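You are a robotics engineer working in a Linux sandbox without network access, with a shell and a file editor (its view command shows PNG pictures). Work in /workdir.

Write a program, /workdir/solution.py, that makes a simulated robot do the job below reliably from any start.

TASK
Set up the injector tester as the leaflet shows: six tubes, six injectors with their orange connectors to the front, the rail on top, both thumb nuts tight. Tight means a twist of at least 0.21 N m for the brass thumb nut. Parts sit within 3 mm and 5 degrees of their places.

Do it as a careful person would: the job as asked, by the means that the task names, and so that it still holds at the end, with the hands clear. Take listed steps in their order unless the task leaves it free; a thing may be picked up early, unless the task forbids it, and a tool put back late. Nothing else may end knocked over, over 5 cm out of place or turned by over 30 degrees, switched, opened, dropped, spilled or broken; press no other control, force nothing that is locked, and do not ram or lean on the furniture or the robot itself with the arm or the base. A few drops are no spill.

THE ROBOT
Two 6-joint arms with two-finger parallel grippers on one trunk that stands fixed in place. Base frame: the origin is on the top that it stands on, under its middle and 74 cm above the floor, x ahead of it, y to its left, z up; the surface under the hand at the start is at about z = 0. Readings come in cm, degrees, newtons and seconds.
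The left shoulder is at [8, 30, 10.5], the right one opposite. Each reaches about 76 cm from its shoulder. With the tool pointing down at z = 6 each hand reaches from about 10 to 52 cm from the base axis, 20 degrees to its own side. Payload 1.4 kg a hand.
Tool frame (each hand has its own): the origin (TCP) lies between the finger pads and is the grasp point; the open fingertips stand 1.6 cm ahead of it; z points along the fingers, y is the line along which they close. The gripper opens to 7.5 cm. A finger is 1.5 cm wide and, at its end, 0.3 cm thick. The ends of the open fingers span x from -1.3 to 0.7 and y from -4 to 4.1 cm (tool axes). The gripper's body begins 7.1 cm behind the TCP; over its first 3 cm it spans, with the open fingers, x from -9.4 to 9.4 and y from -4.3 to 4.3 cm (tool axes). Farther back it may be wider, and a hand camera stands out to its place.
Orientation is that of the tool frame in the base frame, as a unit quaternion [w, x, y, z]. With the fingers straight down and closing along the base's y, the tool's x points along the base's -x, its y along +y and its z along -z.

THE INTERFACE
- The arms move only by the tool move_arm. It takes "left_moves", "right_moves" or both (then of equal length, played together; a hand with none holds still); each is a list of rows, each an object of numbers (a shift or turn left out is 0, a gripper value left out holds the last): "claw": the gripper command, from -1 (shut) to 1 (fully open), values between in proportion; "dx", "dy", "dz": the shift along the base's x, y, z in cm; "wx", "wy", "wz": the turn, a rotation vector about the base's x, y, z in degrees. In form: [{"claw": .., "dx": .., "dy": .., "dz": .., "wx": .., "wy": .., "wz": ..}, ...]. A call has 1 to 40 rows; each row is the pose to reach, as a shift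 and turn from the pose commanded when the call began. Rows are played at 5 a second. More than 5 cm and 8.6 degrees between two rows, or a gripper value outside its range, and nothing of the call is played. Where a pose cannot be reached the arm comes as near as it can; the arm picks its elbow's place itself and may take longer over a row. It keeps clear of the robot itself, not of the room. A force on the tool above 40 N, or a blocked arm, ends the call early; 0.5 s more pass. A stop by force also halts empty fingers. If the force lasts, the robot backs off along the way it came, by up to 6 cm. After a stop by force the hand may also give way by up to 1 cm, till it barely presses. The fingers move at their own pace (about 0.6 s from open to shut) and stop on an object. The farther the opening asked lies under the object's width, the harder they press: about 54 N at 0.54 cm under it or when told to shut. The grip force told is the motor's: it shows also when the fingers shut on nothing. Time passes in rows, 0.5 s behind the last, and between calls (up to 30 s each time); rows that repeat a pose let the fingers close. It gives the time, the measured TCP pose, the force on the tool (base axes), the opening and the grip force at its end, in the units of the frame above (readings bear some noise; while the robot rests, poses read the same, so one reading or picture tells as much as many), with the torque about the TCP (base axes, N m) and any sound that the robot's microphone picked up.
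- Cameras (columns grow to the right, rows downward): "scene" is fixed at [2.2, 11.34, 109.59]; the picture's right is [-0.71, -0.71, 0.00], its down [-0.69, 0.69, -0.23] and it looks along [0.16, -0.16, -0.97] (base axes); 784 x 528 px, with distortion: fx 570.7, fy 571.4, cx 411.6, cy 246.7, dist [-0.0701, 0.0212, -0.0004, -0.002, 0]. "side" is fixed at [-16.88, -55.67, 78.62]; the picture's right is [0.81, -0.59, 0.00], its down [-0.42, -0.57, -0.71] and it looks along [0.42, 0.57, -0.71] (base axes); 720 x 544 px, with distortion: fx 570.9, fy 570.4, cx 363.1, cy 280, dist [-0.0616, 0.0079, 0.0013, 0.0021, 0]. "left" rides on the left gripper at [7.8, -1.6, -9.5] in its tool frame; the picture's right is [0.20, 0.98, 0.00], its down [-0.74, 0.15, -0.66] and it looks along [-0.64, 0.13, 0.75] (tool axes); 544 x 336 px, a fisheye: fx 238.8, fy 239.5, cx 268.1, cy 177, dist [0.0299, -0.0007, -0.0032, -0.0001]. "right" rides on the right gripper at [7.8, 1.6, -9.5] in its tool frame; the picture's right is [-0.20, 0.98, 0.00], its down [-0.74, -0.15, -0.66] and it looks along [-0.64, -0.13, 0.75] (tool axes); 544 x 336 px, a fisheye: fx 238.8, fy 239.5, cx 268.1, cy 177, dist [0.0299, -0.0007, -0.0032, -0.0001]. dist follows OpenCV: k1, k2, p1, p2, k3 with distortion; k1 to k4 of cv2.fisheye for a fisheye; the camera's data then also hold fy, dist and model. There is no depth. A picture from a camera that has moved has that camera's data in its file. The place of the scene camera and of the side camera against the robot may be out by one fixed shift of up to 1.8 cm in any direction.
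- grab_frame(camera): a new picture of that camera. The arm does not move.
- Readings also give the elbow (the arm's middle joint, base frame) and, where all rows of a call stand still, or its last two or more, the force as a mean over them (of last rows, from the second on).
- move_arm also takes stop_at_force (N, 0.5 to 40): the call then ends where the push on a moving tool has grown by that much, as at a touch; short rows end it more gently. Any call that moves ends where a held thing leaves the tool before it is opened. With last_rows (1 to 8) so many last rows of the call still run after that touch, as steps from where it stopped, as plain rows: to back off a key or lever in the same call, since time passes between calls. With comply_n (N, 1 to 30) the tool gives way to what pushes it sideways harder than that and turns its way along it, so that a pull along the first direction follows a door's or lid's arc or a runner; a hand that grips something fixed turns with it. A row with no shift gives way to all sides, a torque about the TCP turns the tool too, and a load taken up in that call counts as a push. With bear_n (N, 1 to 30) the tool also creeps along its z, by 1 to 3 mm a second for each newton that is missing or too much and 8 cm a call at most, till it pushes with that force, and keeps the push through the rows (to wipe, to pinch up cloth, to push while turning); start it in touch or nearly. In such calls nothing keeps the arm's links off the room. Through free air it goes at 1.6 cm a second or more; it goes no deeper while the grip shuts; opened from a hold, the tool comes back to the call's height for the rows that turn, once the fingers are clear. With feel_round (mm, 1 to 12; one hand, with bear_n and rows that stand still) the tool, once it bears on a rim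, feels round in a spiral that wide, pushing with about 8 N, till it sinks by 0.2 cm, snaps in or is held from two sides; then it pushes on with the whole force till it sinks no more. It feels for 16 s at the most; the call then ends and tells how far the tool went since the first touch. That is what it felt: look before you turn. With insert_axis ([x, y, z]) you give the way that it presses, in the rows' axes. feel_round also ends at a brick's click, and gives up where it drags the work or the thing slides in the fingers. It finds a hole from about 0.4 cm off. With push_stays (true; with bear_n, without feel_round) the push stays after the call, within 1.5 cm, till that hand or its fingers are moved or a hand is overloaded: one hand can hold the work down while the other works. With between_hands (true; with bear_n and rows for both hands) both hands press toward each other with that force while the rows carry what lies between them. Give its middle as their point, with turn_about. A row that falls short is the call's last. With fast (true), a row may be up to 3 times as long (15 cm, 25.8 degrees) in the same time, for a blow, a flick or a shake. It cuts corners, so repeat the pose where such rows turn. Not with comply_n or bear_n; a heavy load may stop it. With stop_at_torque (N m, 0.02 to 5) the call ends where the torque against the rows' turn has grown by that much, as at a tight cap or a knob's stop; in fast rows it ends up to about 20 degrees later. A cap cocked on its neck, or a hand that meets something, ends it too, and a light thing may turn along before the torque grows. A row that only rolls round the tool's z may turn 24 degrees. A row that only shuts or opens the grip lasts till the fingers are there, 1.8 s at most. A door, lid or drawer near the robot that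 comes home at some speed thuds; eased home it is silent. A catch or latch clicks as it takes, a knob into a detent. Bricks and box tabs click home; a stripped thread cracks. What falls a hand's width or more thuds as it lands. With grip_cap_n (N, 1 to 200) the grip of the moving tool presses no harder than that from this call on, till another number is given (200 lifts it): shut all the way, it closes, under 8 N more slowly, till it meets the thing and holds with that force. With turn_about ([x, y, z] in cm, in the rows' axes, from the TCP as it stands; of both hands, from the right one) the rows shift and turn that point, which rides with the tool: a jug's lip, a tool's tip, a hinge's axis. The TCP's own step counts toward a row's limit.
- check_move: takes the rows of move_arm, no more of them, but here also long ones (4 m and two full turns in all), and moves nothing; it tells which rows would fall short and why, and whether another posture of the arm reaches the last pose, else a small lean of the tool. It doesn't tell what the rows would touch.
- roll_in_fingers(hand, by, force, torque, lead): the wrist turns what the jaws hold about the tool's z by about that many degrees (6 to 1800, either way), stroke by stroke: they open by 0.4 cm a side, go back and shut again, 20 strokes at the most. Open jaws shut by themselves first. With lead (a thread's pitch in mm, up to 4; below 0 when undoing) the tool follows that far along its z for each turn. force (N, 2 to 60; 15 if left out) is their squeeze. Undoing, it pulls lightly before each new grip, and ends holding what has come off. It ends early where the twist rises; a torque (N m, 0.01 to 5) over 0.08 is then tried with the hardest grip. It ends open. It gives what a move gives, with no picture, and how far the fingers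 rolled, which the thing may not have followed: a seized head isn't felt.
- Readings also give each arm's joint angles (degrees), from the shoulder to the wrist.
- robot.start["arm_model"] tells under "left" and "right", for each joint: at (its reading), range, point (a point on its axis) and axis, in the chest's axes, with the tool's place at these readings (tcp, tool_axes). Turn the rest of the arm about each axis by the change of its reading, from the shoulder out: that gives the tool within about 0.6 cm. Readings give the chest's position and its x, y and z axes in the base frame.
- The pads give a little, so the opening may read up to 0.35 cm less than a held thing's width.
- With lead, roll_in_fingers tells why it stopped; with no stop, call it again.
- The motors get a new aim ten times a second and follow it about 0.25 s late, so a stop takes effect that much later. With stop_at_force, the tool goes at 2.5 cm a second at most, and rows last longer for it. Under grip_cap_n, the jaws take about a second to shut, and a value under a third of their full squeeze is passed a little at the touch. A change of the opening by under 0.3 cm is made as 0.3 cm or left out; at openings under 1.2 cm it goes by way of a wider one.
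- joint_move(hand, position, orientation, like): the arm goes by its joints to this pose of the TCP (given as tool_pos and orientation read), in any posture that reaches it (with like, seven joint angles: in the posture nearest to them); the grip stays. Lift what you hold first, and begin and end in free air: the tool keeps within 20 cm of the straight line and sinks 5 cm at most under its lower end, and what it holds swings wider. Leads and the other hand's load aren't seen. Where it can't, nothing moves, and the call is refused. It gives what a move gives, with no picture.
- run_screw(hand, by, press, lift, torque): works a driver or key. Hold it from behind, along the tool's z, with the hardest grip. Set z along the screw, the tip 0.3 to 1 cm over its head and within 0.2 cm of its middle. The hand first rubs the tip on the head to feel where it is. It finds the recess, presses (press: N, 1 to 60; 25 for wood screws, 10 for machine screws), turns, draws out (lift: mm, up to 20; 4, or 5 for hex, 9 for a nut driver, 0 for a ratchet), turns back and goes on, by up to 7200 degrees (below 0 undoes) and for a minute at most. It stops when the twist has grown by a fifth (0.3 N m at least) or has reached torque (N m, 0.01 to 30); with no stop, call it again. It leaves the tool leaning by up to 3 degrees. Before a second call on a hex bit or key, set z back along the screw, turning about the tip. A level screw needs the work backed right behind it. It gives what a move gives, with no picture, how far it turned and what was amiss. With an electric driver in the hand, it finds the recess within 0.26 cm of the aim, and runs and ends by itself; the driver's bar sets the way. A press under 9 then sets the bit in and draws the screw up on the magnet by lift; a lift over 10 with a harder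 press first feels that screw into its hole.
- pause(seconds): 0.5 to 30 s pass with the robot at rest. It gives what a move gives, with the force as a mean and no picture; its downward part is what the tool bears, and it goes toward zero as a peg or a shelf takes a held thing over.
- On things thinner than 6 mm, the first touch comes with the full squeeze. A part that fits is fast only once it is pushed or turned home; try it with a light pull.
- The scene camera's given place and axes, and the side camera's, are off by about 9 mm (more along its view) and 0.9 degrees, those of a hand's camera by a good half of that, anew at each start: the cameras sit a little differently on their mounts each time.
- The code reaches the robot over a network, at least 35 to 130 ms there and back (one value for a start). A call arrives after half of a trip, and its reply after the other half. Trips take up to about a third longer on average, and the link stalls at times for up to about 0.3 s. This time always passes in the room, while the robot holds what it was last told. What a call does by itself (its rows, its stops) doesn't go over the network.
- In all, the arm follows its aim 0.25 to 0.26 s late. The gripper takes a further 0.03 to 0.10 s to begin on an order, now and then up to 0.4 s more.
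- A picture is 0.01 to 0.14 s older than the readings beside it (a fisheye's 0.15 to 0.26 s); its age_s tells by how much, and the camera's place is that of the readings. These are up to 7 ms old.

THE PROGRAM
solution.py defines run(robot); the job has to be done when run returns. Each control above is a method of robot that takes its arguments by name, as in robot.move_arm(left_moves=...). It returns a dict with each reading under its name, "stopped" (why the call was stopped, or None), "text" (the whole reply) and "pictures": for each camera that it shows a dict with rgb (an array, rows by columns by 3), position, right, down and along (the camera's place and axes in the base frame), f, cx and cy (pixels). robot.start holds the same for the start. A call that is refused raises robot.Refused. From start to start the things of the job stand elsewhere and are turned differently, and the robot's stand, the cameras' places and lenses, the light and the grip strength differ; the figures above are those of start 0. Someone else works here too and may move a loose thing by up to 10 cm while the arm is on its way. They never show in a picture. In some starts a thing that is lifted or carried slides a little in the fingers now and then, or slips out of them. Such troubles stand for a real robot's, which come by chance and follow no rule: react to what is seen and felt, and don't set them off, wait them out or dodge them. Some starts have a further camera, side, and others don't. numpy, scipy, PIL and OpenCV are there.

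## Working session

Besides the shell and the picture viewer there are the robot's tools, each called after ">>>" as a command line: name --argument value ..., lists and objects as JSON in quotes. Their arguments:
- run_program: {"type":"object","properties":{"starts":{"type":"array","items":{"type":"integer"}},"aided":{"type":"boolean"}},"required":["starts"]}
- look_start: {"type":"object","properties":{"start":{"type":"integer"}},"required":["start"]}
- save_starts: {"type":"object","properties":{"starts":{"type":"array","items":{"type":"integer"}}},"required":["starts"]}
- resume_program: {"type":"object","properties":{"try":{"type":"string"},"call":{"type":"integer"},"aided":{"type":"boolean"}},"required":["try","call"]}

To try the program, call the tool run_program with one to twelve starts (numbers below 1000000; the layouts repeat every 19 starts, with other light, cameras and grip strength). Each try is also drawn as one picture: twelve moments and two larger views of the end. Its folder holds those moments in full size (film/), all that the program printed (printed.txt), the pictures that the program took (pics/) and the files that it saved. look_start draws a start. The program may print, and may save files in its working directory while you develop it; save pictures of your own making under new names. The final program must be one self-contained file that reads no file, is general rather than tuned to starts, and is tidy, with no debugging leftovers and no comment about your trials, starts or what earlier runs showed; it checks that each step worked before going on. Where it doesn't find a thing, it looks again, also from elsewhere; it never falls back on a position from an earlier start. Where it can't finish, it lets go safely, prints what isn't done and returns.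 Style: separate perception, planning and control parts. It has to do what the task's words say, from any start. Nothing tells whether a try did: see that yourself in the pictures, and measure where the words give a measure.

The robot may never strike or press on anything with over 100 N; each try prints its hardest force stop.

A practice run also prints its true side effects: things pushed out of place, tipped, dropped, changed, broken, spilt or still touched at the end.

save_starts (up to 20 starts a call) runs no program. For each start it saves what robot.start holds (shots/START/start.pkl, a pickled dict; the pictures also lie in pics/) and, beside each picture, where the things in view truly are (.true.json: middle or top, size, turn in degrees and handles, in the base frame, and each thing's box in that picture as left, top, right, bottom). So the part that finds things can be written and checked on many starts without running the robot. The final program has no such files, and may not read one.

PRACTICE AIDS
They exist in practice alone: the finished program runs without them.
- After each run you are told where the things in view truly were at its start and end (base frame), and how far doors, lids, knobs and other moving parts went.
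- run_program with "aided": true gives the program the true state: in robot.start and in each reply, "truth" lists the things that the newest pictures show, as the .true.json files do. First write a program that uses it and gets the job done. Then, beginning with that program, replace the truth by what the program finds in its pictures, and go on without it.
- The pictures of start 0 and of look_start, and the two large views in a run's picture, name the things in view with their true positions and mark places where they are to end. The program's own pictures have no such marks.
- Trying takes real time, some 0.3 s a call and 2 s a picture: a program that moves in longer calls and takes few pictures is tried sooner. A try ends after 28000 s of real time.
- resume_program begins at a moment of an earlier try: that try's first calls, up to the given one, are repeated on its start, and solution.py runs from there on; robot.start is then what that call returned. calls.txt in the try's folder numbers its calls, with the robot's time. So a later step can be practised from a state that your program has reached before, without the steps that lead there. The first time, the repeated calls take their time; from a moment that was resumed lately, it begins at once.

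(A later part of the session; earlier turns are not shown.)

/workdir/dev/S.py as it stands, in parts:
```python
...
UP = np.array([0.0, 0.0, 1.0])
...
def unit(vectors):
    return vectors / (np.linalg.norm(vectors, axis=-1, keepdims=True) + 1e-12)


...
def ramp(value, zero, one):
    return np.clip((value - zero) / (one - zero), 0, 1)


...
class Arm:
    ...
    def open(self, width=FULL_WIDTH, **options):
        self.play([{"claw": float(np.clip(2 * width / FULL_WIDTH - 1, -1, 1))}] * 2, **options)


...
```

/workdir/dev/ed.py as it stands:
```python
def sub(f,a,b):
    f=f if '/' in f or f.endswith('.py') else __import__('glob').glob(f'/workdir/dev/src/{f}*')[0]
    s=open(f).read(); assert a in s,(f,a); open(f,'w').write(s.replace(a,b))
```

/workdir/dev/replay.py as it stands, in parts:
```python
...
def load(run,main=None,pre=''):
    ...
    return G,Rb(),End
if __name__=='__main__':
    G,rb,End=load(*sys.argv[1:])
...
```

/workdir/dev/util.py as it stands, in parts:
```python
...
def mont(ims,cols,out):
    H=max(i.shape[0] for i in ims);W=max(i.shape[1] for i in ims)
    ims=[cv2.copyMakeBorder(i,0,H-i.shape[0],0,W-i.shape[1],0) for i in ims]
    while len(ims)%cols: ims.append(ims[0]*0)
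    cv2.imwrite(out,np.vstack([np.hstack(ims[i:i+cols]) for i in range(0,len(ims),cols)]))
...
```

```bash
cd /workdir/dev && cat src/70_arm.py src/75_eyes.py src/80_job.py p6.py hook.py
```

```text
# ======================================================================================
# Control: the arms
# ======================================================================================

class Trouble(Exception):
    """A step did not work as planned."""


FULL_WIDTH = 7.5


class Arm:
    """One arm: its readings, its true pose by the calibration, and its moves."""

    def __init__(self, rig, hand):
        self.rig, self.hand = rig, hand
        self.mount = camera_mount(hand)
        self.load = None

    def reading(self, name):
        return np.array(self.rig.readings[f"{self.hand}_{name}"], float)

    @property
    def reported(self):
        """The tool's pose as the motors tell it."""
        return make_pose(self.reading("tool_pos"),
                         Rotation.from_quat(np.roll(self.reading("orientation"), -1)).as_matrix())

    @property
    def joints(self):
        joints = solve_joints(self.hand, self.reported)
        return DEG * np.delete(self.reading("joint angles"), 2) if joints is None else joints

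    @property
    def tool(self):
        return self.rig.calibration.tool(self.hand, self.joints)

    @property
    def width(self):
        return float(self.reading("gripper_width"))

    @property
    def force(self):
        return self.reading("wrist_force")

    def bodies(self, tool):
        """The gripper and its load at a tool pose."""
        gripper = Body(gripper_shape(self.hand, round(self.width, 1)), tool)
        return [gripper, Body(self.load.shape, tool @ self.load.pose)] if self.load else [gripper]

    def play(self, rows, **options):
        """One call of move_arm. Returns why it stopped early, or None."""
        self.rig.readings = self.rig.robot.move_arm(**{f"{self.hand}_moves": rows}, **options)
        return self.rig.readings["stopped"]

    def aim(self, tool):
        """The pose that the motors have to report for the tool to truly be at a pose."""
        joints = self.rig.calibration.joints(self.hand, tool)
        if joints is None:
            raise Trouble("a pose is out of reach")
        return arm_chain(self.hand, joints)[2]

    def rows(self, aims):
        """Rows that lead from the reported pose through the aims."""
        start = self.reported
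        steps = [np.r_[aim[:3, 3] - start[:3, 3], start[:3, :3] @ twist_between(start, aim)[3:] / DEG]
                 for aim in aims]
        return [dict(zip(("dx", "dy", "dz", "wx", "wy", "wz"), step.tolist())) for step in steps]

    def follow(self, poses, **options):
        """Lead the tool through poses and let it come to rest. Returns why it stopped early, or None."""
        aims = [self.reported]
        for pose in poses:
            aims += straight(aims[-1], self.aim(pose), 3.0, 6.5)
        aims = aims[1:]
        while aims:
            now, aims = straight(self.reported, aims[0], 4.5, 8.0) + aims[1:36], aims[36:]
            stopped = self.play(self.rows(now if aims else now + now[-1:]), **options)
            miss = twist_between(self.reported, now[-1])
            if stopped or np.linalg.norm(miss[:3]) > 2.0 or np.linalg.norm(miss[3:]) > 6 * DEG:
                return stopped or "the arm fell short"
        return None

    def move(self, poses):
        """Lead the tool through free poses."""
        stopped = self.follow(poses)
        if stopped:
            raise Trouble(f"the {self.hand} arm stopped: {stopped}")

    def move_to(self, pose):
        self.move(straight(self.tool, pose))

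    def open(self, width=FULL_WIDTH, **options):
        self.play([{"claw": float(np.clip(2 * width / FULL_WIDTH - 1, -1, 1))}] * 2, **options)


class Rig:
    """The robot: its two arms, their calibration and its cameras."""

    def __init__(self, robot):
        self.robot, self.readings = robot, robot.start
        self.calibration = Calibration()
        self.arms = {hand: Arm(self, hand) for hand in HANDS}
        self.gains = {}

    def other(self, arm):
        return next(other for other in self.arms.values() if other is not arm)

    def picture(self, camera, pose=None):
        """A new picture with balanced colours; pose is where the camera truly is, if that is known."""
        picture = Picture(self.robot.grab_frame(camera=camera)["pictures"][camera])
        if pose is not None:
            picture.pose = pose
        self.gains[camera] = picture.balance(self.calibration.stand[1, 3], self.gains.get(camera))
        return picture

    def space(self, arm, obstacles, width=None, load=None):
        """The room that an arm has beside the other one."""
        other = self.other(arm)
        return Space(arm.hand, self.calibration, obstacles + other.bodies(other.tool),
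                     np.vstack(arm_balls(other.hand, other.joints, other.tool)),
                     arm.width if width is None else width, load)


# ======================================================================================
# Control: taking pictures and keeping the bench up to date
# ======================================================================================

class Sight:
    """A hand's picture, the tool's pose as the picture shows it, and what stands in the camera's way."""

    def __init__(self, picture, tool, screens):
        self.picture, self.tool, self.screens = picture, tool, screens


class Eyes:
    """Takes the pictures and hands them to perception."""

    def __init__(self, rig, bench):
        self.rig, self.bench = rig, bench
        self.scene_in_stand = None

    def hide_arms(self, picture, arms):
        """Leave out what some arms hide. Returns their grippers and loads."""
        screens = []
        for arm in arms:
            picture.cover(np.vstack(arm_balls(arm.hand, arm.joints, arm.tool)) * [1, 1, 1, 1.2])
            screens += arm.bodies(arm.tool)
        return screens

    def scene(self):
        """A top view of the whole bench, and what stands in its way."""
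        pose = None if self.scene_in_stand is None else self.bench.stand.pose @ self.scene_in_stand
        picture = self.rig.picture("scene", pose)
        screens = self.hide_arms(picture, self.rig.arms.values())
        return TopView(picture, (2, -82), (72, 86)), screens

    def find_stand(self):
        """Find the stand in the scene picture and start the calibration from there."""
        view, screens = self.scene()
        match = max(find(view, STANDS, screens, rise=1.0), key=lambda m: m.quality * m.count, default=None)
        if match is None or match.quality < 0.5:
            return False
        self.rig.calibration.restart(match.pose)
        self.scene_in_stand = inverse(match.pose) @ view.picture.pose
        return True

    def survey(self, kinds, fallen=False):
        view, screens = self.scene()
        self.bench.take_in(view, screens, kinds, fallen, 0.3)
        note('survey', [(t.kind.name[:3], *pz(t.pose)[[0, 1, 4]].round().astype(int).tolist()) for t in self.bench.things if t.kind in kinds])  #D
        overlay('survey', view.picture, self.bench.obstacles(), screens, 1.5)  #D

    def find_mount(self, arm):
        """Find how the camera sits on the hand from the outline of the fingers."""
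        design = camera_mount(arm.hand)
        picture = self.rig.picture(arm.hand)
        picture.pose = design
        match = fit_outline(picture, arm.bodies(np.eye(4)), [], design, spread(np.array([0.3, 0.3, 0.55]), 0.35))
        arm.mount = design @ inverse(match.pose) @ design
        note('mount', match.quality, tw(design, arm.mount))  #D
        return match.quality > 0.7

    def look(self, arm):
        """Take a hand's picture; where it shows the stand, correct the tool's pose and the calibration."""
        calibration, tool = self.rig.calibration, arm.tool
        picture = self.rig.picture(arm.hand, tool @ arm.mount)
        others = self.hide_arms(picture, [self.rig.other(arm)])
        screens = others + arm.bodies(tool) + self.bench.bodies()
        cov = calibration.uncertainty(arm.hand, arm.joints)
        for scale in (1, 0.4, 4):
            match = fit_outline(picture, [self.bench.stand], screens, tool, scale * cov)
            if match.count < 80:
                break
            if match.quality > 0.55:
                in_stand = inverse(calibration.stand) @ tool @ inverse(match.pose) @ tool
                note('look', arm.hand, match.count, match.quality, tw(tool, tool @ inverse(match.pose) @ tool))  #D
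                calibration.add(arm.hand, arm.joints, in_stand, match.information)
                tool = calibration.stand @ in_stand
                break
        picture.pose = tool @ arm.mount
        return Sight(picture, tool, others + arm.bodies(tool))

    def look_around(self, arm, point, kinds, fallen=False, reach=14):
        """Bring the things near a point up to date from a hand's picture. Returns those that it showed."""
        sight = self.look(arm)
        view = TopView(sight.picture, point[:2] - reach, point[:2] + reach)
        shown = self.bench.take_in(view, sight.screens, kinds, fallen)
        overlay('around', sight.picture, self.bench.obstacles(), sight.screens)  #D
        return shown

    def locate(self, sight, body, cov, *without):
        """Fit one body in a sight; without names it among the bench's things."""
        return fit_body(sight.picture, body.shape, body.pose, cov, sight.screens + self.bench.obstacles(*without))

    def measure_load(self, arm, sight):
        """Find how the part sits in the fingers, where it may have slid. Returns whether it was seen there."""
        gripper, part = arm.bodies(sight.tool)
        spin = np.r_[0, 0, 0, arm.load.pose[:3, 2]] * (2 * DEG if arm.load.kind is INJECTORS else 0)
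        firm, slid = [fit_outline(sight.picture, [part], [gripper], sight.tool, cov, search) for cov, search in (
            (spread(np.array([0.03, 0.03, 0.03]), 0.25) + np.outer(spin, spin) / 4, False),
            (spread(np.array([0.35, 0.05, 0.35]), np.array([0.7, 4, 0.7])) + np.outer(spin, spin) * 4, True))]
        match = slid if slid.quality > firm.quality + 0.06 else firm
        note('load', firm.quality, firm.count, tw(sight.tool, firm.pose), 'SLID' if match is slid else 'or', slid.quality, tw(sight.tool, slid.pose))  #D
        if match.quality > 0.4:
            arm.load.pose = inverse(sight.tool) @ match.pose @ arm.load.pose
        overlay('load', sight.picture, [*arm.bodies(sight.tool), *self.bench.obstacles()])  #D
        return match.quality > 0.4


# ======================================================================================
# Control: handling parts
# ======================================================================================

CRUISE = 11.5


def park_pose(hand):
    heading = 105 * DEG * SIDE[hand]
    return tool_pose(arm_base(hand) + rot_z(heading) @ [24, 0, 14.5], heading, 26 * DEG)


class Job:
    def __init__(self, robot):
        self.rig = Rig(robot)
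        self.bench = Bench(self.rig.calibration)
        self.eyes = Eyes(self.rig, self.bench)

    def travel(self, arm, pose, height=CRUISE):
        way = self.rig.space(arm, self.bench.obstacles(), load=arm.load).way(arm.tool, pose, height)
        if way is None:
            raise Trouble(f"no free way for the {arm.hand} arm")
        arm.move(way)

    def park(self, arm):
        if np.linalg.norm(arm.tool[:3, 3] - park_pose(arm.hand)[:3, 3]) > 5:
            self.travel(arm, park_pose(arm.hand))

    def prepare(self):
        for arm in self.rig.arms.values():
            self.eyes.find_mount(arm)
            arm.move(self.rig.space(arm, []).way(arm.tool, park_pose(arm.hand), STUD_TOP + 3))
        self.eyes.find_stand()
        self.eyes.survey((LEAFLETS, HOLDERS, RAILS, TUBES, INJECTORS, NUTS))
        for arm in reversed(self.rig.arms.values()):
            self.calibrate(arm)
            self.park(arm)
        self.eyes.survey((LEAFLETS, HOLDERS, RAILS, TUBES, INJECTORS, NUTS))

    def calibrate(self, arm):
        calibration = self.rig.calibration
        for seed in range(6):
            space = self.rig.space(arm, self.bench.obstacles())
            point = transform(calibration.stand, [0, (0, 5, -5)[seed % 3], 3])
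            poses = viewpoints(space, point, (20, 36), (20, 65), CRUISE + 2, seed=seed)
            if seed == 0:
                pose = max(poses, key=space.slack)
            else:
                pose = max(poses, key=lambda p: np.linalg.slogdet(calibration.uncertainty(arm.hand, space.joints(p)))[1])
            self.travel(arm, pose)
            self.eyes.look(arm)

    def plan(self, things, seat, hands=HANDS):
        best = None
        for thing, hand in itertools.product(things, hands):
            grip = GRIPS[thing.kind]
            spaces = [Space(hand, self.rig.calibration, self.bench.obstacles(thing), np.zeros((0, 4)), grip.width + play)
                      for play in (PICK_PLAY, RELEASE_PLAY)]
            plan = plan_transfer(*spaces, thing, seat)
            if plan and (best is None or plan.cost < best.cost):
                best = plan
            if best and best.cost < 9 and hand == hands[-1]:
                break
        if best is None:
            raise Trouble("no grasp")
        return best

    def pick(self, plan):
        arm, thing, grip = self.rig.arms[plan.hand], plan.thing, GRIPS[plan.thing.kind]
        planned = thing.pose
        self.park(self.rig.other(arm))
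        self.travel(arm, plan.pick.away)
        arm.open(grip.width + PICK_PLAY)
        for _ in range(3):
            sight = self.eyes.look(arm)
            match = self.eyes.locate(sight, thing, on_bench(thing.pose, 0.5, 0.01 if grip.round else 60 / thing.kind.size), thing)
            note('pick', thing.kind.name, match.quality, match.count, tw(thing.pose, match.pose))  #D
            thing.pose = match.pose
            overlay('pick', sight.picture, self.bench.obstacles(), sight.screens)  #D
            if match.quality < 0.5:
                raise Trouble("gone")
            target = arm.tool @ inverse(sight.tool) @ thing.pose @ inverse(planned) @ plan.pick.tool
            if np.linalg.norm(target[:3, 3] - arm.tool[:3, 3]) < 0.15:
                break
            arm.move_to(target)
        arm.open(0)
        note('gripped', arm.width, arm.force, arm.reading('grasp_force'))  #D
        self.bench.things.remove(thing)
        arm.load, thing.pose = thing, inverse(sight.tool) @ thing.pose
        arm.move_to(shifted(arm.tool, grip.lift * UP))
        note('lifted', arm.width, arm.force)  #D
        self.eyes.measure_load(arm, self.eyes.look(arm))

    def align(self, arm, goal):
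        for _ in range(5):
            sight = self.eyes.look(arm)
            self.eyes.measure_load(arm, sight)
            miss = twist_between(sight.tool @ arm.load.pose, goal(sight))
            note('align', tw(sight.tool @ arm.load.pose, goal(sight)))  #D
            if np.linalg.norm(miss[:2]) < 0.06 and np.linalg.norm(miss[3:]) < DEG:
                break
            arm.move_to(arm.tool @ arm.load.pose @ from_twist(miss) @ inverse(arm.load.pose))
        return miss


def tr(name,p):
    t=[t for t in _H.truth if name[:4] in t['name'] and 'holder' not in t['name']]
    t=min(t,key=lambda t:np.linalg.norm(np.array(t['centre'])-p),default=None)
    return t and (t['centre'],t['yaw'],t['tilt'],t['foot_top_z'])
def snd(job): return [l for l in job.rig.readings['text'].split('\n') if not l.startswith(('left_','right_','chest','time_s','stopped in'))and 'allow a turn' not in l]
def put(job,kind,slot,push):
    b=job.bench;grip=GRIPS[kind]
    plan=job.plan(sorted(b.loose(kind),key=lambda t:t.position[0]),b.seat(kind,slot));arm=job.rig.arms[plan.hand]
    note('== PLAN',kind.name,slot,plan.hand,plan.cost)
    job.pick(plan)
    gs=inverse(b.stand.pose)@plan.goal
    def goal(sight):
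        g=b.stand.pose@gs
        if kind is INJECTORS and sight:
            t=b.part(TUBES,slot);m=job.eyes.locate(sight,t,spread(np.array([.05,.05,.03]),np.array([1,1,.01])),(TUBES,slot));top=transform(m.pose,[0,0,10]);note('tube',m.quality,m.count,top-g[:3,3])
            g=shifted(g,(top-g[:3,3])*[1,1,0])
        return shifted(g,(grip.entry+HOVER)*UP)
    job.travel(arm,goal(None)@inverse(arm.load.pose))
    miss=job.align(arm,goal)
    if slot==3: arm.move_to(shifted(arm.tool,[.25,0,0]))
    z0=arm.tool[2,3]+miss[2]-grip.entry-HOVER;f0=arm.force;t0=arm.tool
    st=arm.follow(straight(arm.tool,shifted(arm.tool,(z0-.4-arm.tool[2,3])*UP),.4),stop_at_force=10)
    note('down',st and 'stop','left',arm.tool[2,3]-z0,'F',arm.force-f0,snd(job))
    if arm.tool[2,3]-z0>1.0:
        arm.play([{}]*3,bear_n=10,feel_round=4,insert_axis=[0,0,-1]);note('feel',arm.tool[:3,3]-[*t0[:2,3],z0],arm.force-f0,snd(job))
        st=arm.follow(straight(arm.tool,shifted(arm.tool,(z0-.4-arm.tool[2,3])*UP),.4),stop_at_force=15)
        note('down2',st and 'stop','left',arm.tool[2,3]-z0,'F',arm.force-f0)
        assert arm.tool[2,3]-z0<1.2
    for k in range(push):
        arm.play([{'dz':-.15}]*2);note('  push',arm.tool[:3,3]-[*t0[:2,3],z0],arm.force-f0,snd(job))
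        if arm.force[2]-f0[2]>22: break
    s=job.eyes.look(arm);job.eyes.measure_load(arm,s);note('held',tw(b.stand.pose@gs,s.tool@arm.load.pose),tr(kind.name,arm.tool[:3,3]-2*UP))
    arm.play([{'dz':float(max(0,(arm.force[2]-f0[2]-3)/34))}]*2)
    arm.open(grip.width+RELEASE_PLAY);arm.load=None
    arm.move_to(shifted(arm.tool,plan.place.away[:3,3]-plan.place.tool[:3,3]))
    s=job.eyes.look(arm);m=job.eyes.locate(s,Body(kind.shape,b.seat(kind,slot)),spread(np.array([.1,.1,.3]),np.array([1.5,1.5,.01 if grip.round else 4])))
    note('placed',m.quality,tw(b.seat(kind,slot),m.pose),tr(kind.name,b.seat(kind,slot)[:3,3]+4*UP));b.put(kind,slot,m.pose)
    overlay('placed',s.picture,b.obstacles(),s.screens)
def run(robot):
    job=Job(robot);job.prepare()
    for i,slot in enumerate((5,0,4,3,2,1)): put(job,TUBES,slot,4*(i==1))
    for i,slot in enumerate(range(6)): put(job,INJECTORS,slot,8)
    for a in job.rig.arms.values(): job.park(a)
    job.rig.robot=None
    _pk.dump(dict(cal=job.rig.calibration.__dict__,mounts={h:a.mount for h,a in job.rig.arms.items()},scene=job.eyes.scene_in_stand,placed={(k.name,s):p for (k,s),p in job.bench.placed.items()}),open('state.pkl','wb'))


# ---- dev hook ----
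import pickle as _pk, time as _tm, traceback as _tb, os as _os
np.set_printoptions(suppress=True,linewidth=170,precision=2)
class _H: log=[]; notes=[]; npic=0; ncall=0; truth=None; replay=None; out='.'; k=0
def note(*a):
    s=f'[{_H.ncall}] '+' '.join(f'{x:.2f}' if isinstance(x,(float,np.floating)) else str(x) for x in a); _H.notes.append(s)
def tw(a,b):
    t=twist_between(a,b); return np.r_[t[:3],t[3:]/DEG]
def pz(p): return np.r_[p[:3,3],yaw_of(p)/DEG,tilt_of(p)/DEG]
def overlay(tag,pic,bodies,screens=(),sc=2):
    a=cv2.resize((255*np.clip(pic.colours,0,1)).astype(np.uint8)[:,:,::-1],None,fx=sc,fy=sc,interpolation=cv2.INTER_CUBIC)
    o=Outline(pic,bodies,screens,np.eye(4))
    if len(o):
        for p,f,c in zip(o.pixels,*o.edges(2)):
            cv2.circle(a,tuple(int(v) for v in ((p+.5)*sc-.5)*16),10,(0,255,0) if abs(f)<1.2 and c>.15 else (255,0,255),-1,cv2.LINE_AA,4)
    _H.k+=1
    cv2.imwrite(f'{_H.out}/o{_H.ncall:04d}_{tag}.jpg',a[::-1,::-1] if pic.fisheye else a,[1,85])
class _Proxy:
    def __init__(s,robot): s._r=robot; s.start=robot.start; s.Refused=robot.Refused; s._keep('start',{},robot.start,0)
    def _keep(s,name,kw,r,dt):
        r=dict(r); 
        if r.get('pictures'): r['pictures']={c:{**p,'rgb':cv2.imencode('.png',np.asarray(p['rgb']))[1]} for c,p in r['pictures'].items()}
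        if r.get('truth'): _H.truth=r['truth']
        _H.log.append((name,kw,r,dt))
    def __getattr__(s,name):
        f=getattr(s._r,name)
        def g(**kw):
            t=_tm.time(); r=f(**kw); _H.ncall+=1; s._keep(name,kw,r,_tm.time()-t); return r
        return g
_run=run
_H.fits=[];_SN={id(globals()[n]):n for n in ('STAND','TUBE','INJECTOR','RAIL','NUT','HOLDER','LEAFLET')}
_gs=gripper_shape
def gripper_shape(h,w):
    s=_gs(h,w);_SN[id(s)]=f'gripper_shape({h!r},{float(w)})';return s
_fo=fit_outline
def fit_outline(picture,bodies,screens,frame,cov,search=True):
    m=_fo(picture,bodies,screens,frame,cov,search)
    if picture.fisheye: _H.fits.append(dict(call=picture.call,pose=picture.pose,gain=picture.colours[100,200]/picture.raw[100,200],bodies=[(_SN.get(id(b.shape)),b.pose) for b in bodies],screens=[(_SN.get(id(b.shape)),b.pose) for b in screens],frame=frame,cov=cov,search=search,result=m.pose,q=m.quality))
    return m
_pi=Picture.__init__
def _pinit(s,d): _pi(s,d);s.call=_H.ncall
Picture.__init__=_pinit
def run(robot):
    t=_tm.time()
    try: _run(_Proxy(robot))
    except Exception: note(_tb.format_exc()); print(_tb.format_exc()[-700:])
    finally:
        note('calls',_H.ncall,'real',_tm.time()-t,'in calls',sum(x[3] for x in _H.log))
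        open(f'{_H.out}/notes.txt','w').write('\n'.join(_H.notes)+'\n')
        if not _H.replay: _pk.dump(_H.log,open('log.pkl','wb'))
        print(_H.notes[-1])
```

View /workdir/start0/pics/000_side.png

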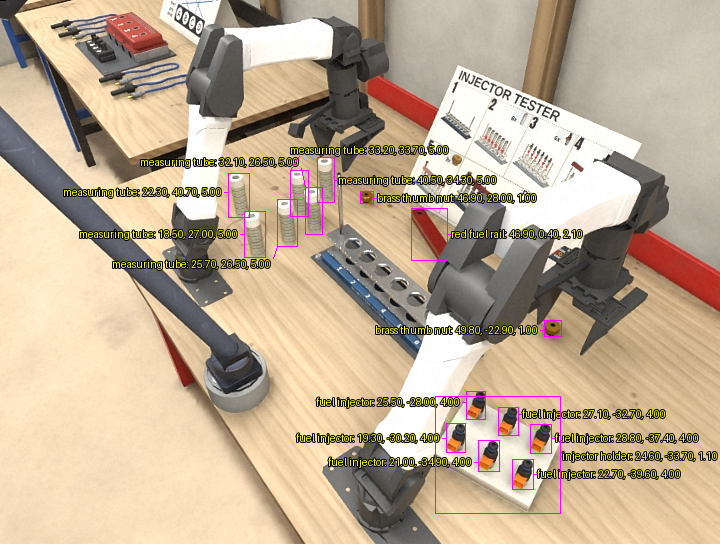

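```bash
cd /workdir/dev && cat util.py geo.py crops.py mk.sh ed.py; ls ../runs/008_start12 | head -20; ls ../runs/008_start12 | wc -l; cat world.py t_plan.py
```

```text
from S import *
import pickle,json,glob,time
np.set_printoptions(suppress=True,linewidth=170,precision=3)
def joints(r,h): return np.array(r[h+'_joint angles'])[[0,1,3,4,5,6]]*DEG
def toolpose(r,h):
    o=r[h+'_orientation']; return make_pose(r[h+'_tool_pos'],Rotation.from_quat(o[1:]+o[:1]).as_matrix())
def draw(pic,outs,sc=3,edges=True,gamma=1.0):
    a=(255*np.clip(pic.raw,0,1)**gamma).astype(np.uint8)[:,:,::-1]
    a=cv2.resize(a,None,fx=sc,fy=sc,interpolation=cv2.INTER_CUBIC)
    for o in outs:
        if not len(o): continue
        off,cl=o.edges(2)
        for p,f,c in zip(o.pixels,off,cl):
            good=abs(f)<1.2 and c>0.15
            cv2.circle(a,tuple(int(v) for v in ((p+.5)*sc-.5)*16),16 if sc>1.5 else 8,(0,255,0) if good else (255,0,255),-1,cv2.LINE_AA,4)
    return a[::-1,::-1].copy() if pic.fisheye else a
def mont(ims,cols,out):
    H=max(i.shape[0] for i in ims);W=max(i.shape[1] for i in ims)
    ims=[cv2.copyMakeBorder(i,0,H-i.shape[0],0,W-i.shape[1],0) for i in ims]
    while len(ims)%cols: ims.append(ims[0]*0)
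    cv2.imwrite(out,np.vstack([np.hstack(ims[i:i+cols]) for i in range(0,len(ims),cols)]))
def getpic(r):
    c,p=list(r['pictures'].items())[0]; return Picture({**p,'rgb':cv2.imdecode(p['rgb'],1)})
def views(run):
    L=pickle.load(open(f'/workdir/runs/{run}/log.pkl','rb'));V,stand=pickle.load(open(f'/workdir/runs/{run}/views.pkl','rb'));g={}
    for v in V:
        v['pic']=p=getpic(L[v['call']][2]);v['truth']=L[0][2]['truth'];v['stand']=stand;v['run']=run
        if 'h' in v: p.pose=v['tool']@v['mount']
        g[v.get('h')]=v['gain']=p.balance(stand[1,3],g.get(v.get('h')))
    return V
def crop(pic,pt,half,out=300,ols=()):
    c=pic.pixels(np.array(pt,float));r=half*pic.focal[0]/np.linalg.norm(pt-pic.pose[:3,3]);sc=out/2/r;sg=-1 if pic.fisheye else 1
    M=np.array([[sg*sc,0,out/2-sg*sc*c[0]],[0,sg*sc,out/2-sg*sc*c[1]]])
    a=cv2.warpAffine((255*np.clip(pic.colours,0,1)).astype(np.uint8)[:,:,::-1],M,(out,out),flags=cv2.INTER_CUBIC)
    for o in ols:
        if len(o):
            for p,f,c in zip(o.pixels,*o.edges(2)): cv2.circle(a,tuple(int(v) for v in 16*(M@[*p,1])),10,(0,255,0) if abs(f)<1.2 and c>.15 else (255,0,255),-1,cv2.LINE_AA,4)
    return a
from util import *
from scipy.spatial import cKDTree
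def allpts(shape): return np.vstack([p.points for p in shape])
def refine(build,g,obs,prior,reach=2,free=None,g0=None):
    """obs: list of dict(pic,pose,cov,screens,args,pose0); one GN step on g and the poses (Schur)."""
    keys=free or list(g);n=len(keys);H=np.diag([1/prior.get(k,prior['*'])**2 for k in keys]);b=-H@np.array([g[k]-(g0 or g)[k] for k in keys]);st=[];rs=[];cache={}
    for o in obs:
        a=o.get('args',())
        if a not in cache:
            sh=build(g,*a);P=allpts(sh);D=[]
            for k in keys:
                for e in (1e-6,-1e-6):
                    Q=allpts(build({**g,k:g[k]+e},*a))
                    if Q.shape==P.shape and abs(Q-P).max()<1e-3: D.append((Q-P)/e);break
                else: D.append(P*0)
            cache[a]=sh,cKDTree(P),np.stack(D,-1)
        sh,tree,D=cache[a]
        ol=Outline(o['pic'],[Body(sh,o['pose'])],o['screens'],o['pose'])
        if len(ol)<8: st.append(None);continue
        off,cl=ol.edges(reach);idx=tree.query(transform(inverse(o['pose']),ol.points))[1]
        Jp=np.einsum('ni,nij->nj',ol.normals,ol.motion);Jg=np.einsum('ni,nik->nk',Jp[:,:3],D[idx]);w=cl/(1+(off/reach/.35)**2)/EDGE_NOISE**2
        Pr=np.linalg.inv(o['cov']);A=np.linalg.inv(Jp.T*w@Jp+Pr);B=Jp.T*w@Jg;c=Jp.T@(w*off)-Pr@twist_between(o['pose0'],o['pose'])
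        H+=Jg.T*w@Jg-B.T@A@B;b+=Jg.T@(w*off)-B.T@A@c;st.append((A,B,c));rs+=list(off[cl>.15])
    d=np.linalg.solve(H,b)
    for o,s in zip(obs,st):
        if s: o['pose']=o['pose']@from_twist(s[0]@(s[2]-s[1]@d))
    print('med',round(np.median(np.abs(rs)),3),len(rs),end='; ',flush=True)
    return {**g,**{k:g[k]+v for k,v in zip(keys,d)}}
def show(g): print({k:round(float(v),3) for k,v in g.items()})
import sys,cv2,numpy as np,os
from util import mont
x0,y0,w,h,sc,cols=[float(a) for a in sys.argv[1].split(',')];ims=[]
if os.path.exists('/workdir/v/a.png'): os.remove('/workdir/v/a.png')
for f in sys.argv[2:]:
    a=cv2.resize(cv2.imread(f)[int(y0):int(y0+h),int(x0):int(x0+w)],None,fx=sc,fy=sc,interpolation=cv2.INTER_AREA if sc<1 else cv2.INTER_CUBIC);cv2.putText(a,os.path.basename(f)[1:-4],(3,12),0,.45,(0,255,255));ims.append(a)
mont(ims,int(cols),'/workdir/v/a.png')
#!/bin/bash
cd /workdir; cat dev/src/*.py > dev/S.py
def sub(f,a,b):
    f=f if '/' in f or f.endswith('.py') else __import__('glob').glob(f'/workdir/dev/src/{f}*')[0]
    s=open(f).read(); assert a in s,(f,a); open(f,'w').write(s.replace(a,b))
calls.txt
film
film.png
log.pkl
notes.txt
o0008_survey.jpg
o0041_survey.jpg
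o0044_pick.jpg
o0046_pick.jpg
o0048_pick.jpg
o0051_load.jpg
o0054_load.jpg
o0056_load.jpg
o0060_placed.jpg
o0064_pick.jpg
o0066_pick.jpg
o0069_load.jpg
o0072_load.jpg
o0074_load.jpg
o0076_load.jpg
119
from util import *
NM={'measuring tube':TUBES,'fuel injector':INJECTORS,'red fuel rail':RAILS,'brass thumb nut':NUTS,'injector holder':HOLDERS}
ST={0:(32,0),1:(31.5,5),2:(32,-5),3:(31.5,6),4:(32,-4),5:(31,-5),6:(31.5,5),7:(31.5,5),8:(31,-4),9:(31.5,24.7),10:(31.5,-4.5),11:(31,-5.5),12:(31.5,4.5),13:(21.5,-4.2),14:(31.5,-25),15:(31.5,5),16:(31.5,-4.5),17:(31.5,-5),18:(26,28.9)}
LF={0:(57,4,7),1:(54,-4,-8),2:(59,-17,3),3:(55,-2,4),4:(57,-9,0),5:(53,2,0),6:(55,16,-7),7:(57,17,1),8:(57,-12,0),9:(57,16,-3),10:(58,-9,-2),11:(59,-5,-2),12:(53,-8,-2),13:(44,-9,-4),14:(53,-30,5),15:(55,10,-4),16:(55,-8,-1),17:(57,-11,5),18:(49,18,2)}
def truepose(t):
    k=NM[t['name']];c=t['centre'];p=make_pose([c[0],c[1],t['foot_top_z'][0]],rot_z((t['yaw']+90)*DEG))
    return p@make_pose([.75,0,0]) if k is INJECTORS else p
def world(s):
    b=Bench(Calibration());b.calibration.restart(make_pose([*ST[s],0]))
    T=json.load(open(f'/workdir/shots/{s}/pics/000_scene.true.json'))['things']
    b.things=[Thing(NM[t['name']],truepose(t)) for t in T if t['name'] in NM]+[Thing(LEAFLETS,make_pose([*LF[s][:2],0],rot_z(LF[s][2]*DEG)))]
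    return b
def hd(tool):
    y=tool[:3,1];az=np.arctan2(-y[0],y[1]);return round(az/DEG),round(np.arctan2(tool[:3,2]@[np.cos(az),np.sin(az),0],-tool[2,2])/DEG)
from world import *
import sys,S
Z=np.zeros((0,4))
if 'bulb' in sys.argv: GRIPS[INJECTORS]=Grip(6.2,.6,1.38,range(0,61,6),3,1.6,range(-180,180,15))
for s in [int(a) for a in sys.argv[1:] if a.isdigit()]:
    b=world(s);t0=time.time();print(s,end=' ')
    for k,order in ((TUBES,(5,0,4,3,2,1)),(INJECTORS,(0,1,2,3,4,5)),(RAILS,(0,)),(NUTS,(0,1))):
        for slot in order:
            best=None
            for th in sorted(b.loose(k),key=lambda t:np.linalg.norm(t.position-b.seat(k,slot)[:3,3]) if k is NUTS else t.position[0]):
                ps=[plan_transfer(Space(h,b.calibration,b.obstacles(th),Z,GRIPS[k].width+PICK_PLAY),Space(h,b.calibration,b.obstacles(th),Z,GRIPS[k].width+RELEASE_PLAY),th,b.seat(k,slot)) for h in HANDS]
                best=min([p for p in ps+[best] if p],key=lambda p:p.cost,default=None)
                if best and best.cost<9: break
            if best: print(f'{best.hand[0]}{hd(best.pick.tool)[0]}>{hd(best.place.tool)[0]}t{hd(best.place.tool)[1]}c{best.cost:.0f}',end=' ');b.things.remove(best.thing)
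            else: print('NONE',end=' ');b.things.remove(b.loose(k)[0])
            b.put(k,slot,b.seat(k,slot))
        print('|',end=' ')
    print(round(time.time()-t0))
```

```bash
cd /workdir/dev && grep -n "PLAN injector" -A14 ../runs/008_start12/notes.txt | cut -c1-170 | sed -n 1,48p; ls ../runs/008_start12 | tail -70 | tr '\n' ' '
```

```text
174:[179] == PLAN injector 0 right 7.67
175-[185] look right 463 0.62 [-0.11 -0.1   0.01  0.17 -0.41  0.36]
176-[185] pick injector 0.79 152 [-0.3   0.04  0.01 -0.06  0.05 -8.16]
177-[187] pick injector 0.63 154 [-0.21 -0.11 -0.05 -0.05  0.07  1.3 ]
178-[189] pick injector 0.69 140 [-0.08 -0.06  0.    0.02  0.06 -3.13]
179-[190] gripped 1.79 [-0.2  1.7 -0.2] 51.8
180-[191] lifted 1.79 [ 1.5 -0.5 -1.2]
181-[192] look right 476 0.68 [-0.    0.03 -0.03 -0.14 -0.25  0.17]
182-[192] load 0.38 136 [ 0.01 -0.04  0.    0.07  0.04  0.04] SLID 0.64 [ 0.24 -0.07 -0.13 -4.67  3.43 -4.  ]
183-[195] look right 95 0.96 [ 0.04  0.21 -0.06 -0.09  0.    0.08]
184-[195] load 0.57 147 [ 0.   -0.   -0.   -0.    0.    0.02] or 0.59 [-0.12 -0.01  0.09 -0.33 -1.15 -0.31]
185-[195] tube 0.83 133 [0.15 0.05 1.56]
186-[195] tube 0.83 133 [0.15 0.05 1.56]
187-[195] align [ 0.08 -0.3  -0.18 -0.21  0.11  0.21]
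188-[197] look right 114 0.80 [ 0.08  0.11 -0.03  0.01  0.06 -0.03]
--
219:[214] == PLAN injector 1 right 5.76
220-[218] look right 424 0.73 [ 0.04 -0.05 -0.    0.05 -0.12  0.23]
221-[218] pick injector 0.75 144 [ 1.03 -0.24  0.01  0.02 -0.01 -9.77]
222-[220] look right 385 0.69 [ 0.   -0.04  0.   -0.03 -0.13  0.18]
223-[220] pick injector 0.60 149 [-0.19  0.02  0.09  0.04  0.04 -0.29]
224-[222] look right 386 0.71 [ 0.03 -0.02  0.01 -0.06 -0.08  0.1 ]
225-[222] pick injector 0.62 157 [-0.16 -0.02  0.06  0.04 -0.01  0.54]
226-[224] gripped 1.78 [ 1.7 -0.5  0.1] 51.8
227-[225] lifted 1.78 [-1.6  0.3 -2.2]
228-[226] look right 499 0.72 [ 0.02 -0.02  0.02  0.07  0.03  0.12]
229-[226] load 0.30 151 [-0.04 -0.01 -0.01  0.33  0.07  0.48] SLID 0.58 [-0.17 -0.08  0.09 -2.78  2.9  -3.72]
230-[229] look right 273 0.81 [ 0.01  0.06 -0.06 -0.08 -0.09  0.01]
231-[229] load 0.60 150 [-0.01  0.    0.   -0.    0.02 -0.  ] or 0.63 [-0.06 -0.    0.07 -0.05  0.11 -0.14]
232-[229] tube 0.90 140 [-0.01  0.11  1.62]
233-[229] tube 0.90 140 [-0.01  0.11  1.62]
--
259:[244] == PLAN injector 2 right 5.04
260-[248] look right 557 0.78 [-0.01 -0.1   0.02  0.15 -0.04  0.04]
261-[248] pick injector 0.84 153 [-0.48  0.16 -0.03  0.   -0.04 -4.8 ]
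262-[250] look right 488 0.57 [-0.04 -0.09  0.03  0.06 -0.03  0.17]
263-[250] pick injector 0.73 157 [ 0.08  0.06 -0.07  0.03 -0.04 -0.03]
264-[252] look right 479 0.57 [-0.   -0.08  0.03  0.04 -0.04  0.15]
265-[252] pick injector 0.64 150 [ 0.01 -0.   -0.01  0.04 -0.    0.08]
266-[253] gripped 1.79 [-2.2 -0.6  0.4] 51.4
267-[254] lifted 1.79 [ 0.2  1.  -2.4]
268-[255] look right 540 0.71 [ 0.02 -0.04  0.01 -0.04 -0.05  0.07]
269-[255] load 0.50 134 [-0.01  0.03 -0.01 -0.3  -0.04 -0.36] or 0.48 [ 0.07  0.05 -0.13 -0.97 -1.19 -1.05]
270-[258] look right 332 0.83 [ 0.06  0.04 -0.08 -0.15 -0.15 -0.08]
271-[258] load 0.54 135 [-0.01  0.   -0.02 -0.29 -0.02 -0.4 ] or 0.58 [ 0.09  0.03 -0.17 -0.47  2.46 -0.4 ]
272-[258] tube 0.86 132 [-0.    0.1   1.59]
273-[258] tube 0.86 132 [-0.    0.1   1.59]
--
o0157_pick.jpg o0159_pick.jpg o0161_pick.jpg o0165_load.jpg o0167_load.jpg o0169_load.jpg o0171_load.jpg o0173_load.jpg o0175_load.jpg o0179_placed.jpg o0185_pick.jpg o0187_pick.jpg o0189_pick.jpg o0192_load.jpg o0195_load.jpg o0197_load.jpg o0199_load.jpg o0201_load.jpg o0203_load.jpg o0210_load.jpg o0214_placed.jpg o0218_pick.jpg o0220_pick.jpg o0222_pick.jpg o0226_load.jpg o0229_load.jpg o0231_load.jpg o0233_load.jpg o0235_load.jpg o0240_load.jpg o0244_placed.jpg o0248_pick.jpg o0250_pick.jpg o0252_pick.jpg o0255_load.jpg o0258_load.jpg o0268_load.jpg o0272_placed.jpg o0276_pick.jpg o0278_pick.jpg o0280_pick.jpg o0284_load.jpg o0287_load.jpg o0289_load.jpg o0291_load.jpg o0293_load.jpg o0295_load.jpg o0305_load.jpg o0309_placed.jpg o0313_pick.jpg o0315_pick.jpg o0318_load.jpg o0321_load.jpg o0331_load.jpg o0335_placed.jpg o0339_pick.jpg o0341_pick.jpg o0343_pick.jpg o0346_load.jpg o0349_load.jpg o0351_load.jpg o0353_load.jpg o0355_load.jpg o0357_load.jpg o0368_load.jpg o0372_placed.jpg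 pics printed.txt solution.py state.pkl 
```

```bash
cd /workdir/dev && cat > t1.py <<'E'
from util import *
import sys,os
def rawcrops(run,calls,box=(170,60,200,200),sc=2,cols=3,gamma=.7):
    L=pickle.load(open(f'/workdir/runs/{run}/log.pkl','rb'));ims=[]
    for c in calls:
        p=list(L[c][2]['pictures'].values())[0];a=cv2.imdecode(p['rgb'],1)[:,:,::-1]
        if p.get('model')=='fisheye': a=a[::-1,::-1]
        x,y,w,h=box;a=(255*(a[y:y+h,x:x+w]/255.)**gamma).astype(np.uint8)
        a=cv2.resize(a,None,fx=sc,fy=sc,interpolation=cv2.INTER_CUBIC);cv2.putText(a,str(c),(3,12),0,.45,(0,255,255));ims.append(a)
    return ims
if __name__=='__main__':
    if os.path.exists('/workdir/v/a.png'): os.remove('/workdir/v/a.png')
    x,y,w,h,sc,cols=[float(a) for a in sys.argv[1].split(',')];ims=[]
    for s in sys.argv[2:]:
        run,cs=s.split(':');ims+=rawcrops(run,[int(c) for c in cs.split(',')],tuple(map(int,(x,y,w,h))),sc)
    mont(ims,int(cols),'/workdir/v/a.png')
E
mv t1.py raw.py; ./mk.sh; python3 raw.py 200,70,160,140,2.5,3 008_start12:192,195,229,258 008_start10:$(grep -m3 -o "^\[[0-9]*\] tube" ../runs/008_start10/notes.txt | head -1 | tr -dc 0-9),$(grep -o "^\[[0-9]*\] tube" ../runs/008_start10/notes.txt | tail -1 | tr -dc 0-9)
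```

```text
(no output)
```

View /workdir/v/a.png

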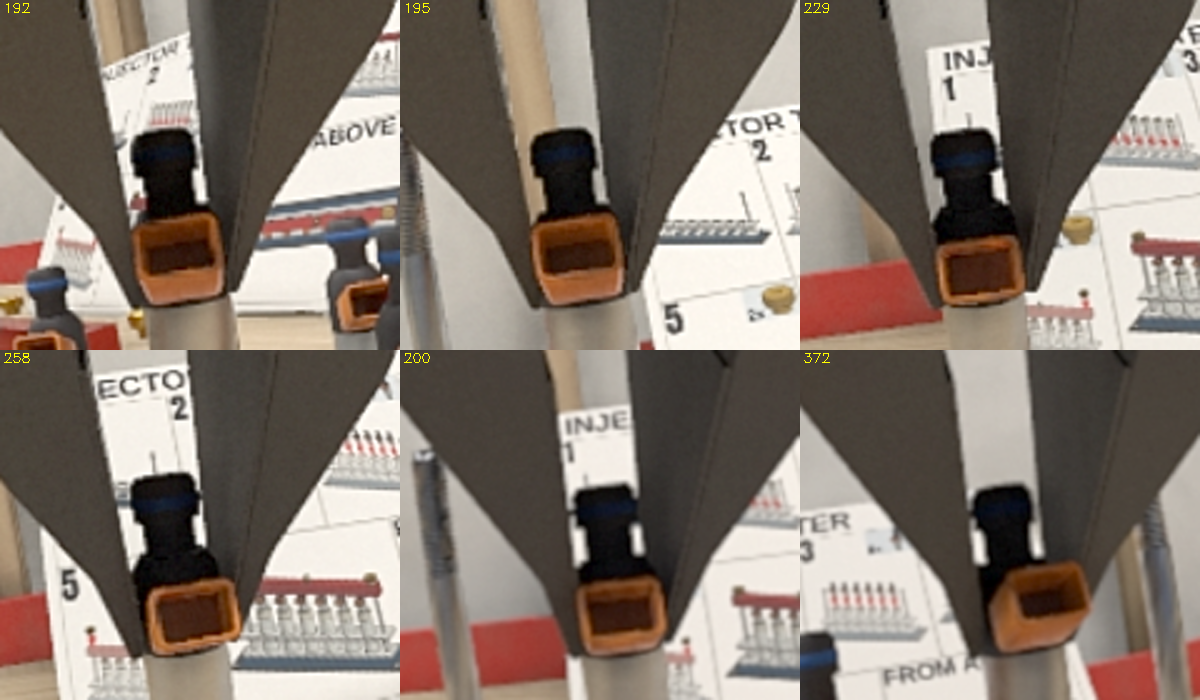

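```bash
cd /workdir/dev && python3 raw.py 215,110,110,180,2.4,4 008_start12:192,195,229,258 008_start10:200,372 008_start12:287,321
```

```text
(no output)
```

View /workdir/v/a.png

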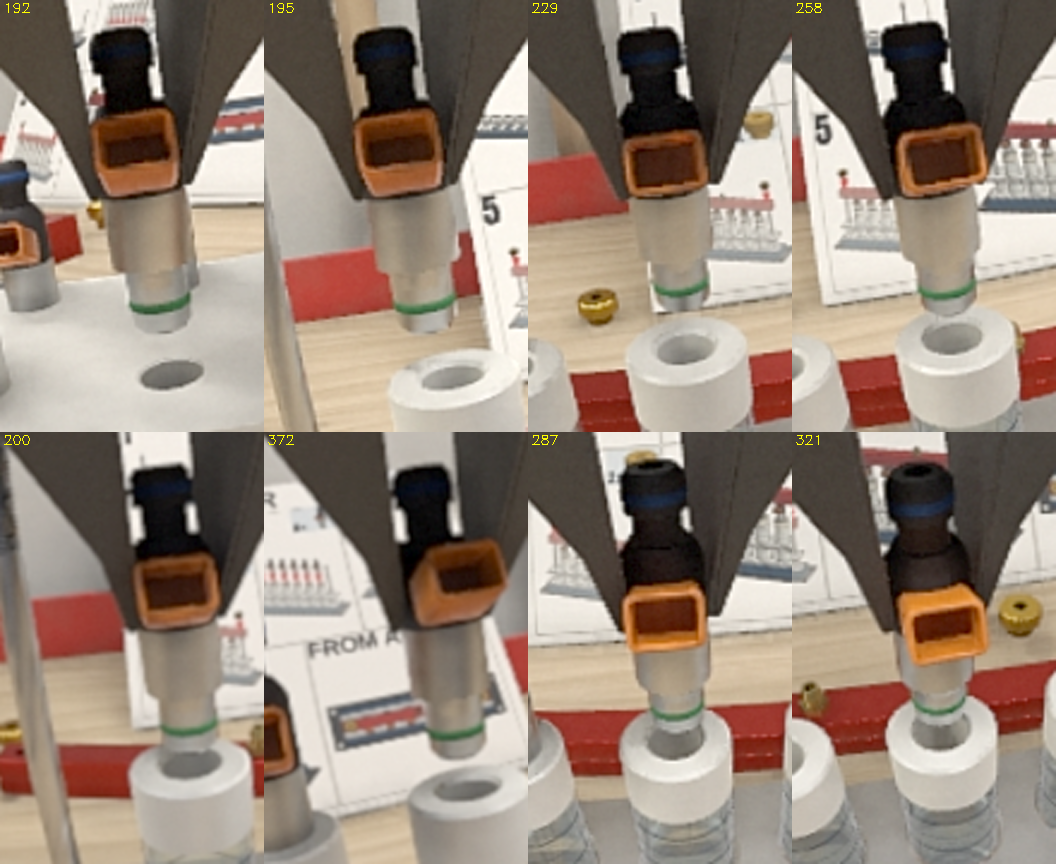

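```bash
cd /workdir/dev && cat shp.py | head -60; python3 - <<'E'
from ed import sub
sub('20','''class Graduation(Ring):''','''class Band(Ring):
    """A painted band round a shaft."""

    def __init__(self, radius, z0, z1, paint):
        super().__init__(z1 * UP, radius, paint, z1 - z0, 28)

    def outline(self, eye):
        seen = np.sum(unit(eye - self.points) * self.outward, 1) > 0.25
        seen &= np.linalg.norm(eye - self.points, axis=1) < 30
        across = np.outer(np.repeat([1, -1], len(seen) // 2), UP)
        return self.points[seen], np.cross(UP, self.outward[seen]), across[seen]


class Graduation(Ring):''')
sub('30','''    if paint == "steel":''','''    if paint == "green":
        return ramp(ruddy, -0.02, -0.12) * ramp(g - b, 0, 0.05)
    if paint == "steel":''')
E
./mk.sh; grep -h "^\[[0-9]*\] \(load\|== PLAN inj\|gripped\)" ../runs/008_start12/notes.txt | sed -n '/PLAN inj/,$p' | cut -c1-30 | tr '\n' ' '
```

```text
from geo import *
import sys
V=views('006_start1')+views('006_start7')
def tube(g): return (drum(g['rb'],0,g['zc'],'any'),drum(g['rc'],g['zc'],g['z1'],'white'),drum(g['rc'],g['z1'],10,'white',top_radius=g['rt']),Ring([0,0,10],g['rh'],'any',g['dh']))
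def nut(g): return (drum(g['r0'],0,g['z0'],'brass'),drum(g['r1'],g['z0'],g['z1'],'brass'),Ring([0,0,g['z2']],g['rh'],'shade',count=12))
def inj(g):
    P=make_pose([0,0,g['cz']],rot_y(g['ca']-np.pi/2))
    return (drum(g['rs'],1.6,g['z0'],'any'),drum(g['rb'],g['z0'],g['z1'],'black'),drum(g['rb'],g['z1'],g['z2'],'black',top_radius=g['rn']),drum(g['rn'],g['z2'],g['z3'],'black'),
      drum(g['ro'],g['z3'],g['z4'],'blue'),drum(g['rk'],g['z4'],g['z5'],'black'),drum(g['rk'],g['z5'],g['z6'],'black',top_radius=g['rt']),
      Solid(*[transform(P,rectangle(-g['ch'],g['ch'],-g['cw'],g['cw'],z)) for z in (.5,g['cl'])],'orange',.15))
def rail(g): return (block(g['hx'],g['hy'],g['z0'],g['z1'],'red'),drum(g['r1'],g['z1'],g['z2'],'brass'),drum(g['r2'],g['z2'],g['z3'],'brass'),*[Ring([0,s*g['yh'],g['z1']],g['rh'],'shade',count=12) for s in (1,-1)])
K=dict(tube=('measuring tube',tube,dict(rb=1.4,zc=8.,rc=1.5,z1=9.85,rt=1.35,rh=.75,dh=.05),0),
 nut=('brass thumb nut',nut,dict(r0=.9,z0=.8,r1=1.38,z1=1.85,z2=1.9,rh=.42),0),
 inj=('fuel injector',inj,dict(rs=.87,z0=2.7,rb=.93,z1=4.7,z2=5.1,rn=.58,z3=5.8,ro=.72,z4=6.05,rk=.68,z5=6.5,z6=6.8,rt=.5,cz=3.4,ca=.45,ch=.55,cw=.75,cl=2.5),.6),
 rail=('red fuel rail',rail,dict(hx=1.3,hy=16.8,z0=0.,z1=2.4,r1=.8,z2=3.1,r2=.5,z3=4.1,yh=15.2,rh=.5),0))
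if __name__=='__main__':
  for kind in sys.argv[1:]:
    name,build,g0,z=K[kind];g=dict(g0);obs=[]
    for v in V:
        if 'h' not in v: continue
        p=v['pic']
        for i,t in enumerate(v['truth']):
            if t['name']!=name: continue
            c=np.array(t['centre']);pose=make_pose([c[0],c[1],z],rot_z((t['yaw']+90)*DEG))
            if kind=='inj': pose=pose@make_pose([.75,0,0])
            if kind=='rail':
                if v['tag']!=name: continue
            elif np.linalg.norm(c-p.pose[:3,3])>19 or not p.shows(p.pixels(c),15): continue
            scr=[Body(gripper_shape(v['h'],7.5),v['tool'])]
            m=fit_body(p,build(g),pose,on_bench(.8,1.5),scr)
            if m.quality>.35: obs.append(dict(pic=p,pose=m.pose,screens=scr,cov=spread(.08,.3),id=(v['run'],i,v['h']),true=pose))
    for it in range(10):
        for k in sorted({o['id'] for o in obs}):
            os_=[o for o in obs if o['id']==k];t=np.median([twist_between(o['true'],o['pose']) for o in os_],0)
            if it==9 and len(os_)>3: print('\n',k,len(os_),os_[0]['true'][:2,3],os_[0]['true'][:3,:3]@t[:3],t[3:]/DEG,np.std([o['pose'][:3,3] for o in os_],0),end='')
            for o in os_: o['pose0']=o['true']@from_twist(t*[1,1,0,0,0,1])
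        g=refine(build,g,obs,{'*':.1},3 if it<5 else 2,g0=g0) if 1 else g
    print();show(g)
    obs.sort(key=lambda o:np.linalg.norm(o['pose'][:3,3]-o['pic'].pose[:3,3]));hz=dict(tube=(7,5),nut=(1,2),inj=(4.4,3.2),rail=(2,4))[kind]
    mont([crop(o['pic'],o['pose'][:3,3]+[0,0,hz[0]],hz[1],300,[Outline(o['pic'],[Body(build(g),o['pose'])],o['screens'],o['pose'])]) for o in obs[:16:2]],4,f'../v/{kind}.png')
[179] == PLAN injector 0 right [190] gripped 1.79 [-0.2  1.7  [192] load 0.38 136 [ 0.01 -0. [195] load 0.57 147 [ 0.   -0. [197] load 0.57 147 [ 0.   -0. [199] load 0.57 147 [-0.   -0. [201] load 0.57 147 [ 0.   -0. [203] load 0.57 147 [ 0.    0. [210] load 0.61 147 [-0.    0. [214] == PLAN injector 1 right [224] gripped 1.78 [ 1.7 -0.5  [226] load 0.30 151 [-0.04 -0. [229] load 0.60 150 [-0.01  0. [231] load 0.56 151 [-0.    0. [233] load 0.59 151 [-0.   -0. [235] load 0.60 151 [-0.    0. [240] load 0.52 147 [-0.02 -0. [244] == PLAN injector 2 right [253] gripped 1.79 [-2.2 -0.6  [255] load 0.50 134 [-0.01  0. [258] load 0.54 135 [-0.01  0. [268] load 0.56 135 [-0.03  0. [272] == PLAN injector 3 right [282] gripped 1.78 [-0.9  1.1  [284] load 0.46 127 [-0.01 -0. [287] load 0.57 126 [-0.01 -0. [289] load 0.57 126 [-0.01 -0. [291] load 0.58 126 [-0.   -0. [293] load 0.58 126 [-0.   -0. [295] load 0.56 127 [-0.   -0. [305] load 0.56 127 [ 0.01  0. [309] == PLAN injector 4 right [316] gripped 1.79 [-2.9  0.   [318] load 0.68 120 [ 0.   -0. [321] load 0.63 119 [-0.01  0. [331] load 0.69 121 [-0.01 -0. [335] == PLAN injector 5 right [344] gripped 1.79 [-0.7  0.6  [346] load 0.65 133 [ 0.   -0. [349] load 0.67 134 [ 0.   -0. [351] load 0.69 134 [-0.    0. [353] load 0.69 134 [ 0.   -0. [355] load 0.68 134 [ 0.   -0. [357] load 0.69 134 [ 0.   -0. [368] load 0.61 134 [-0.01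  0. 
```

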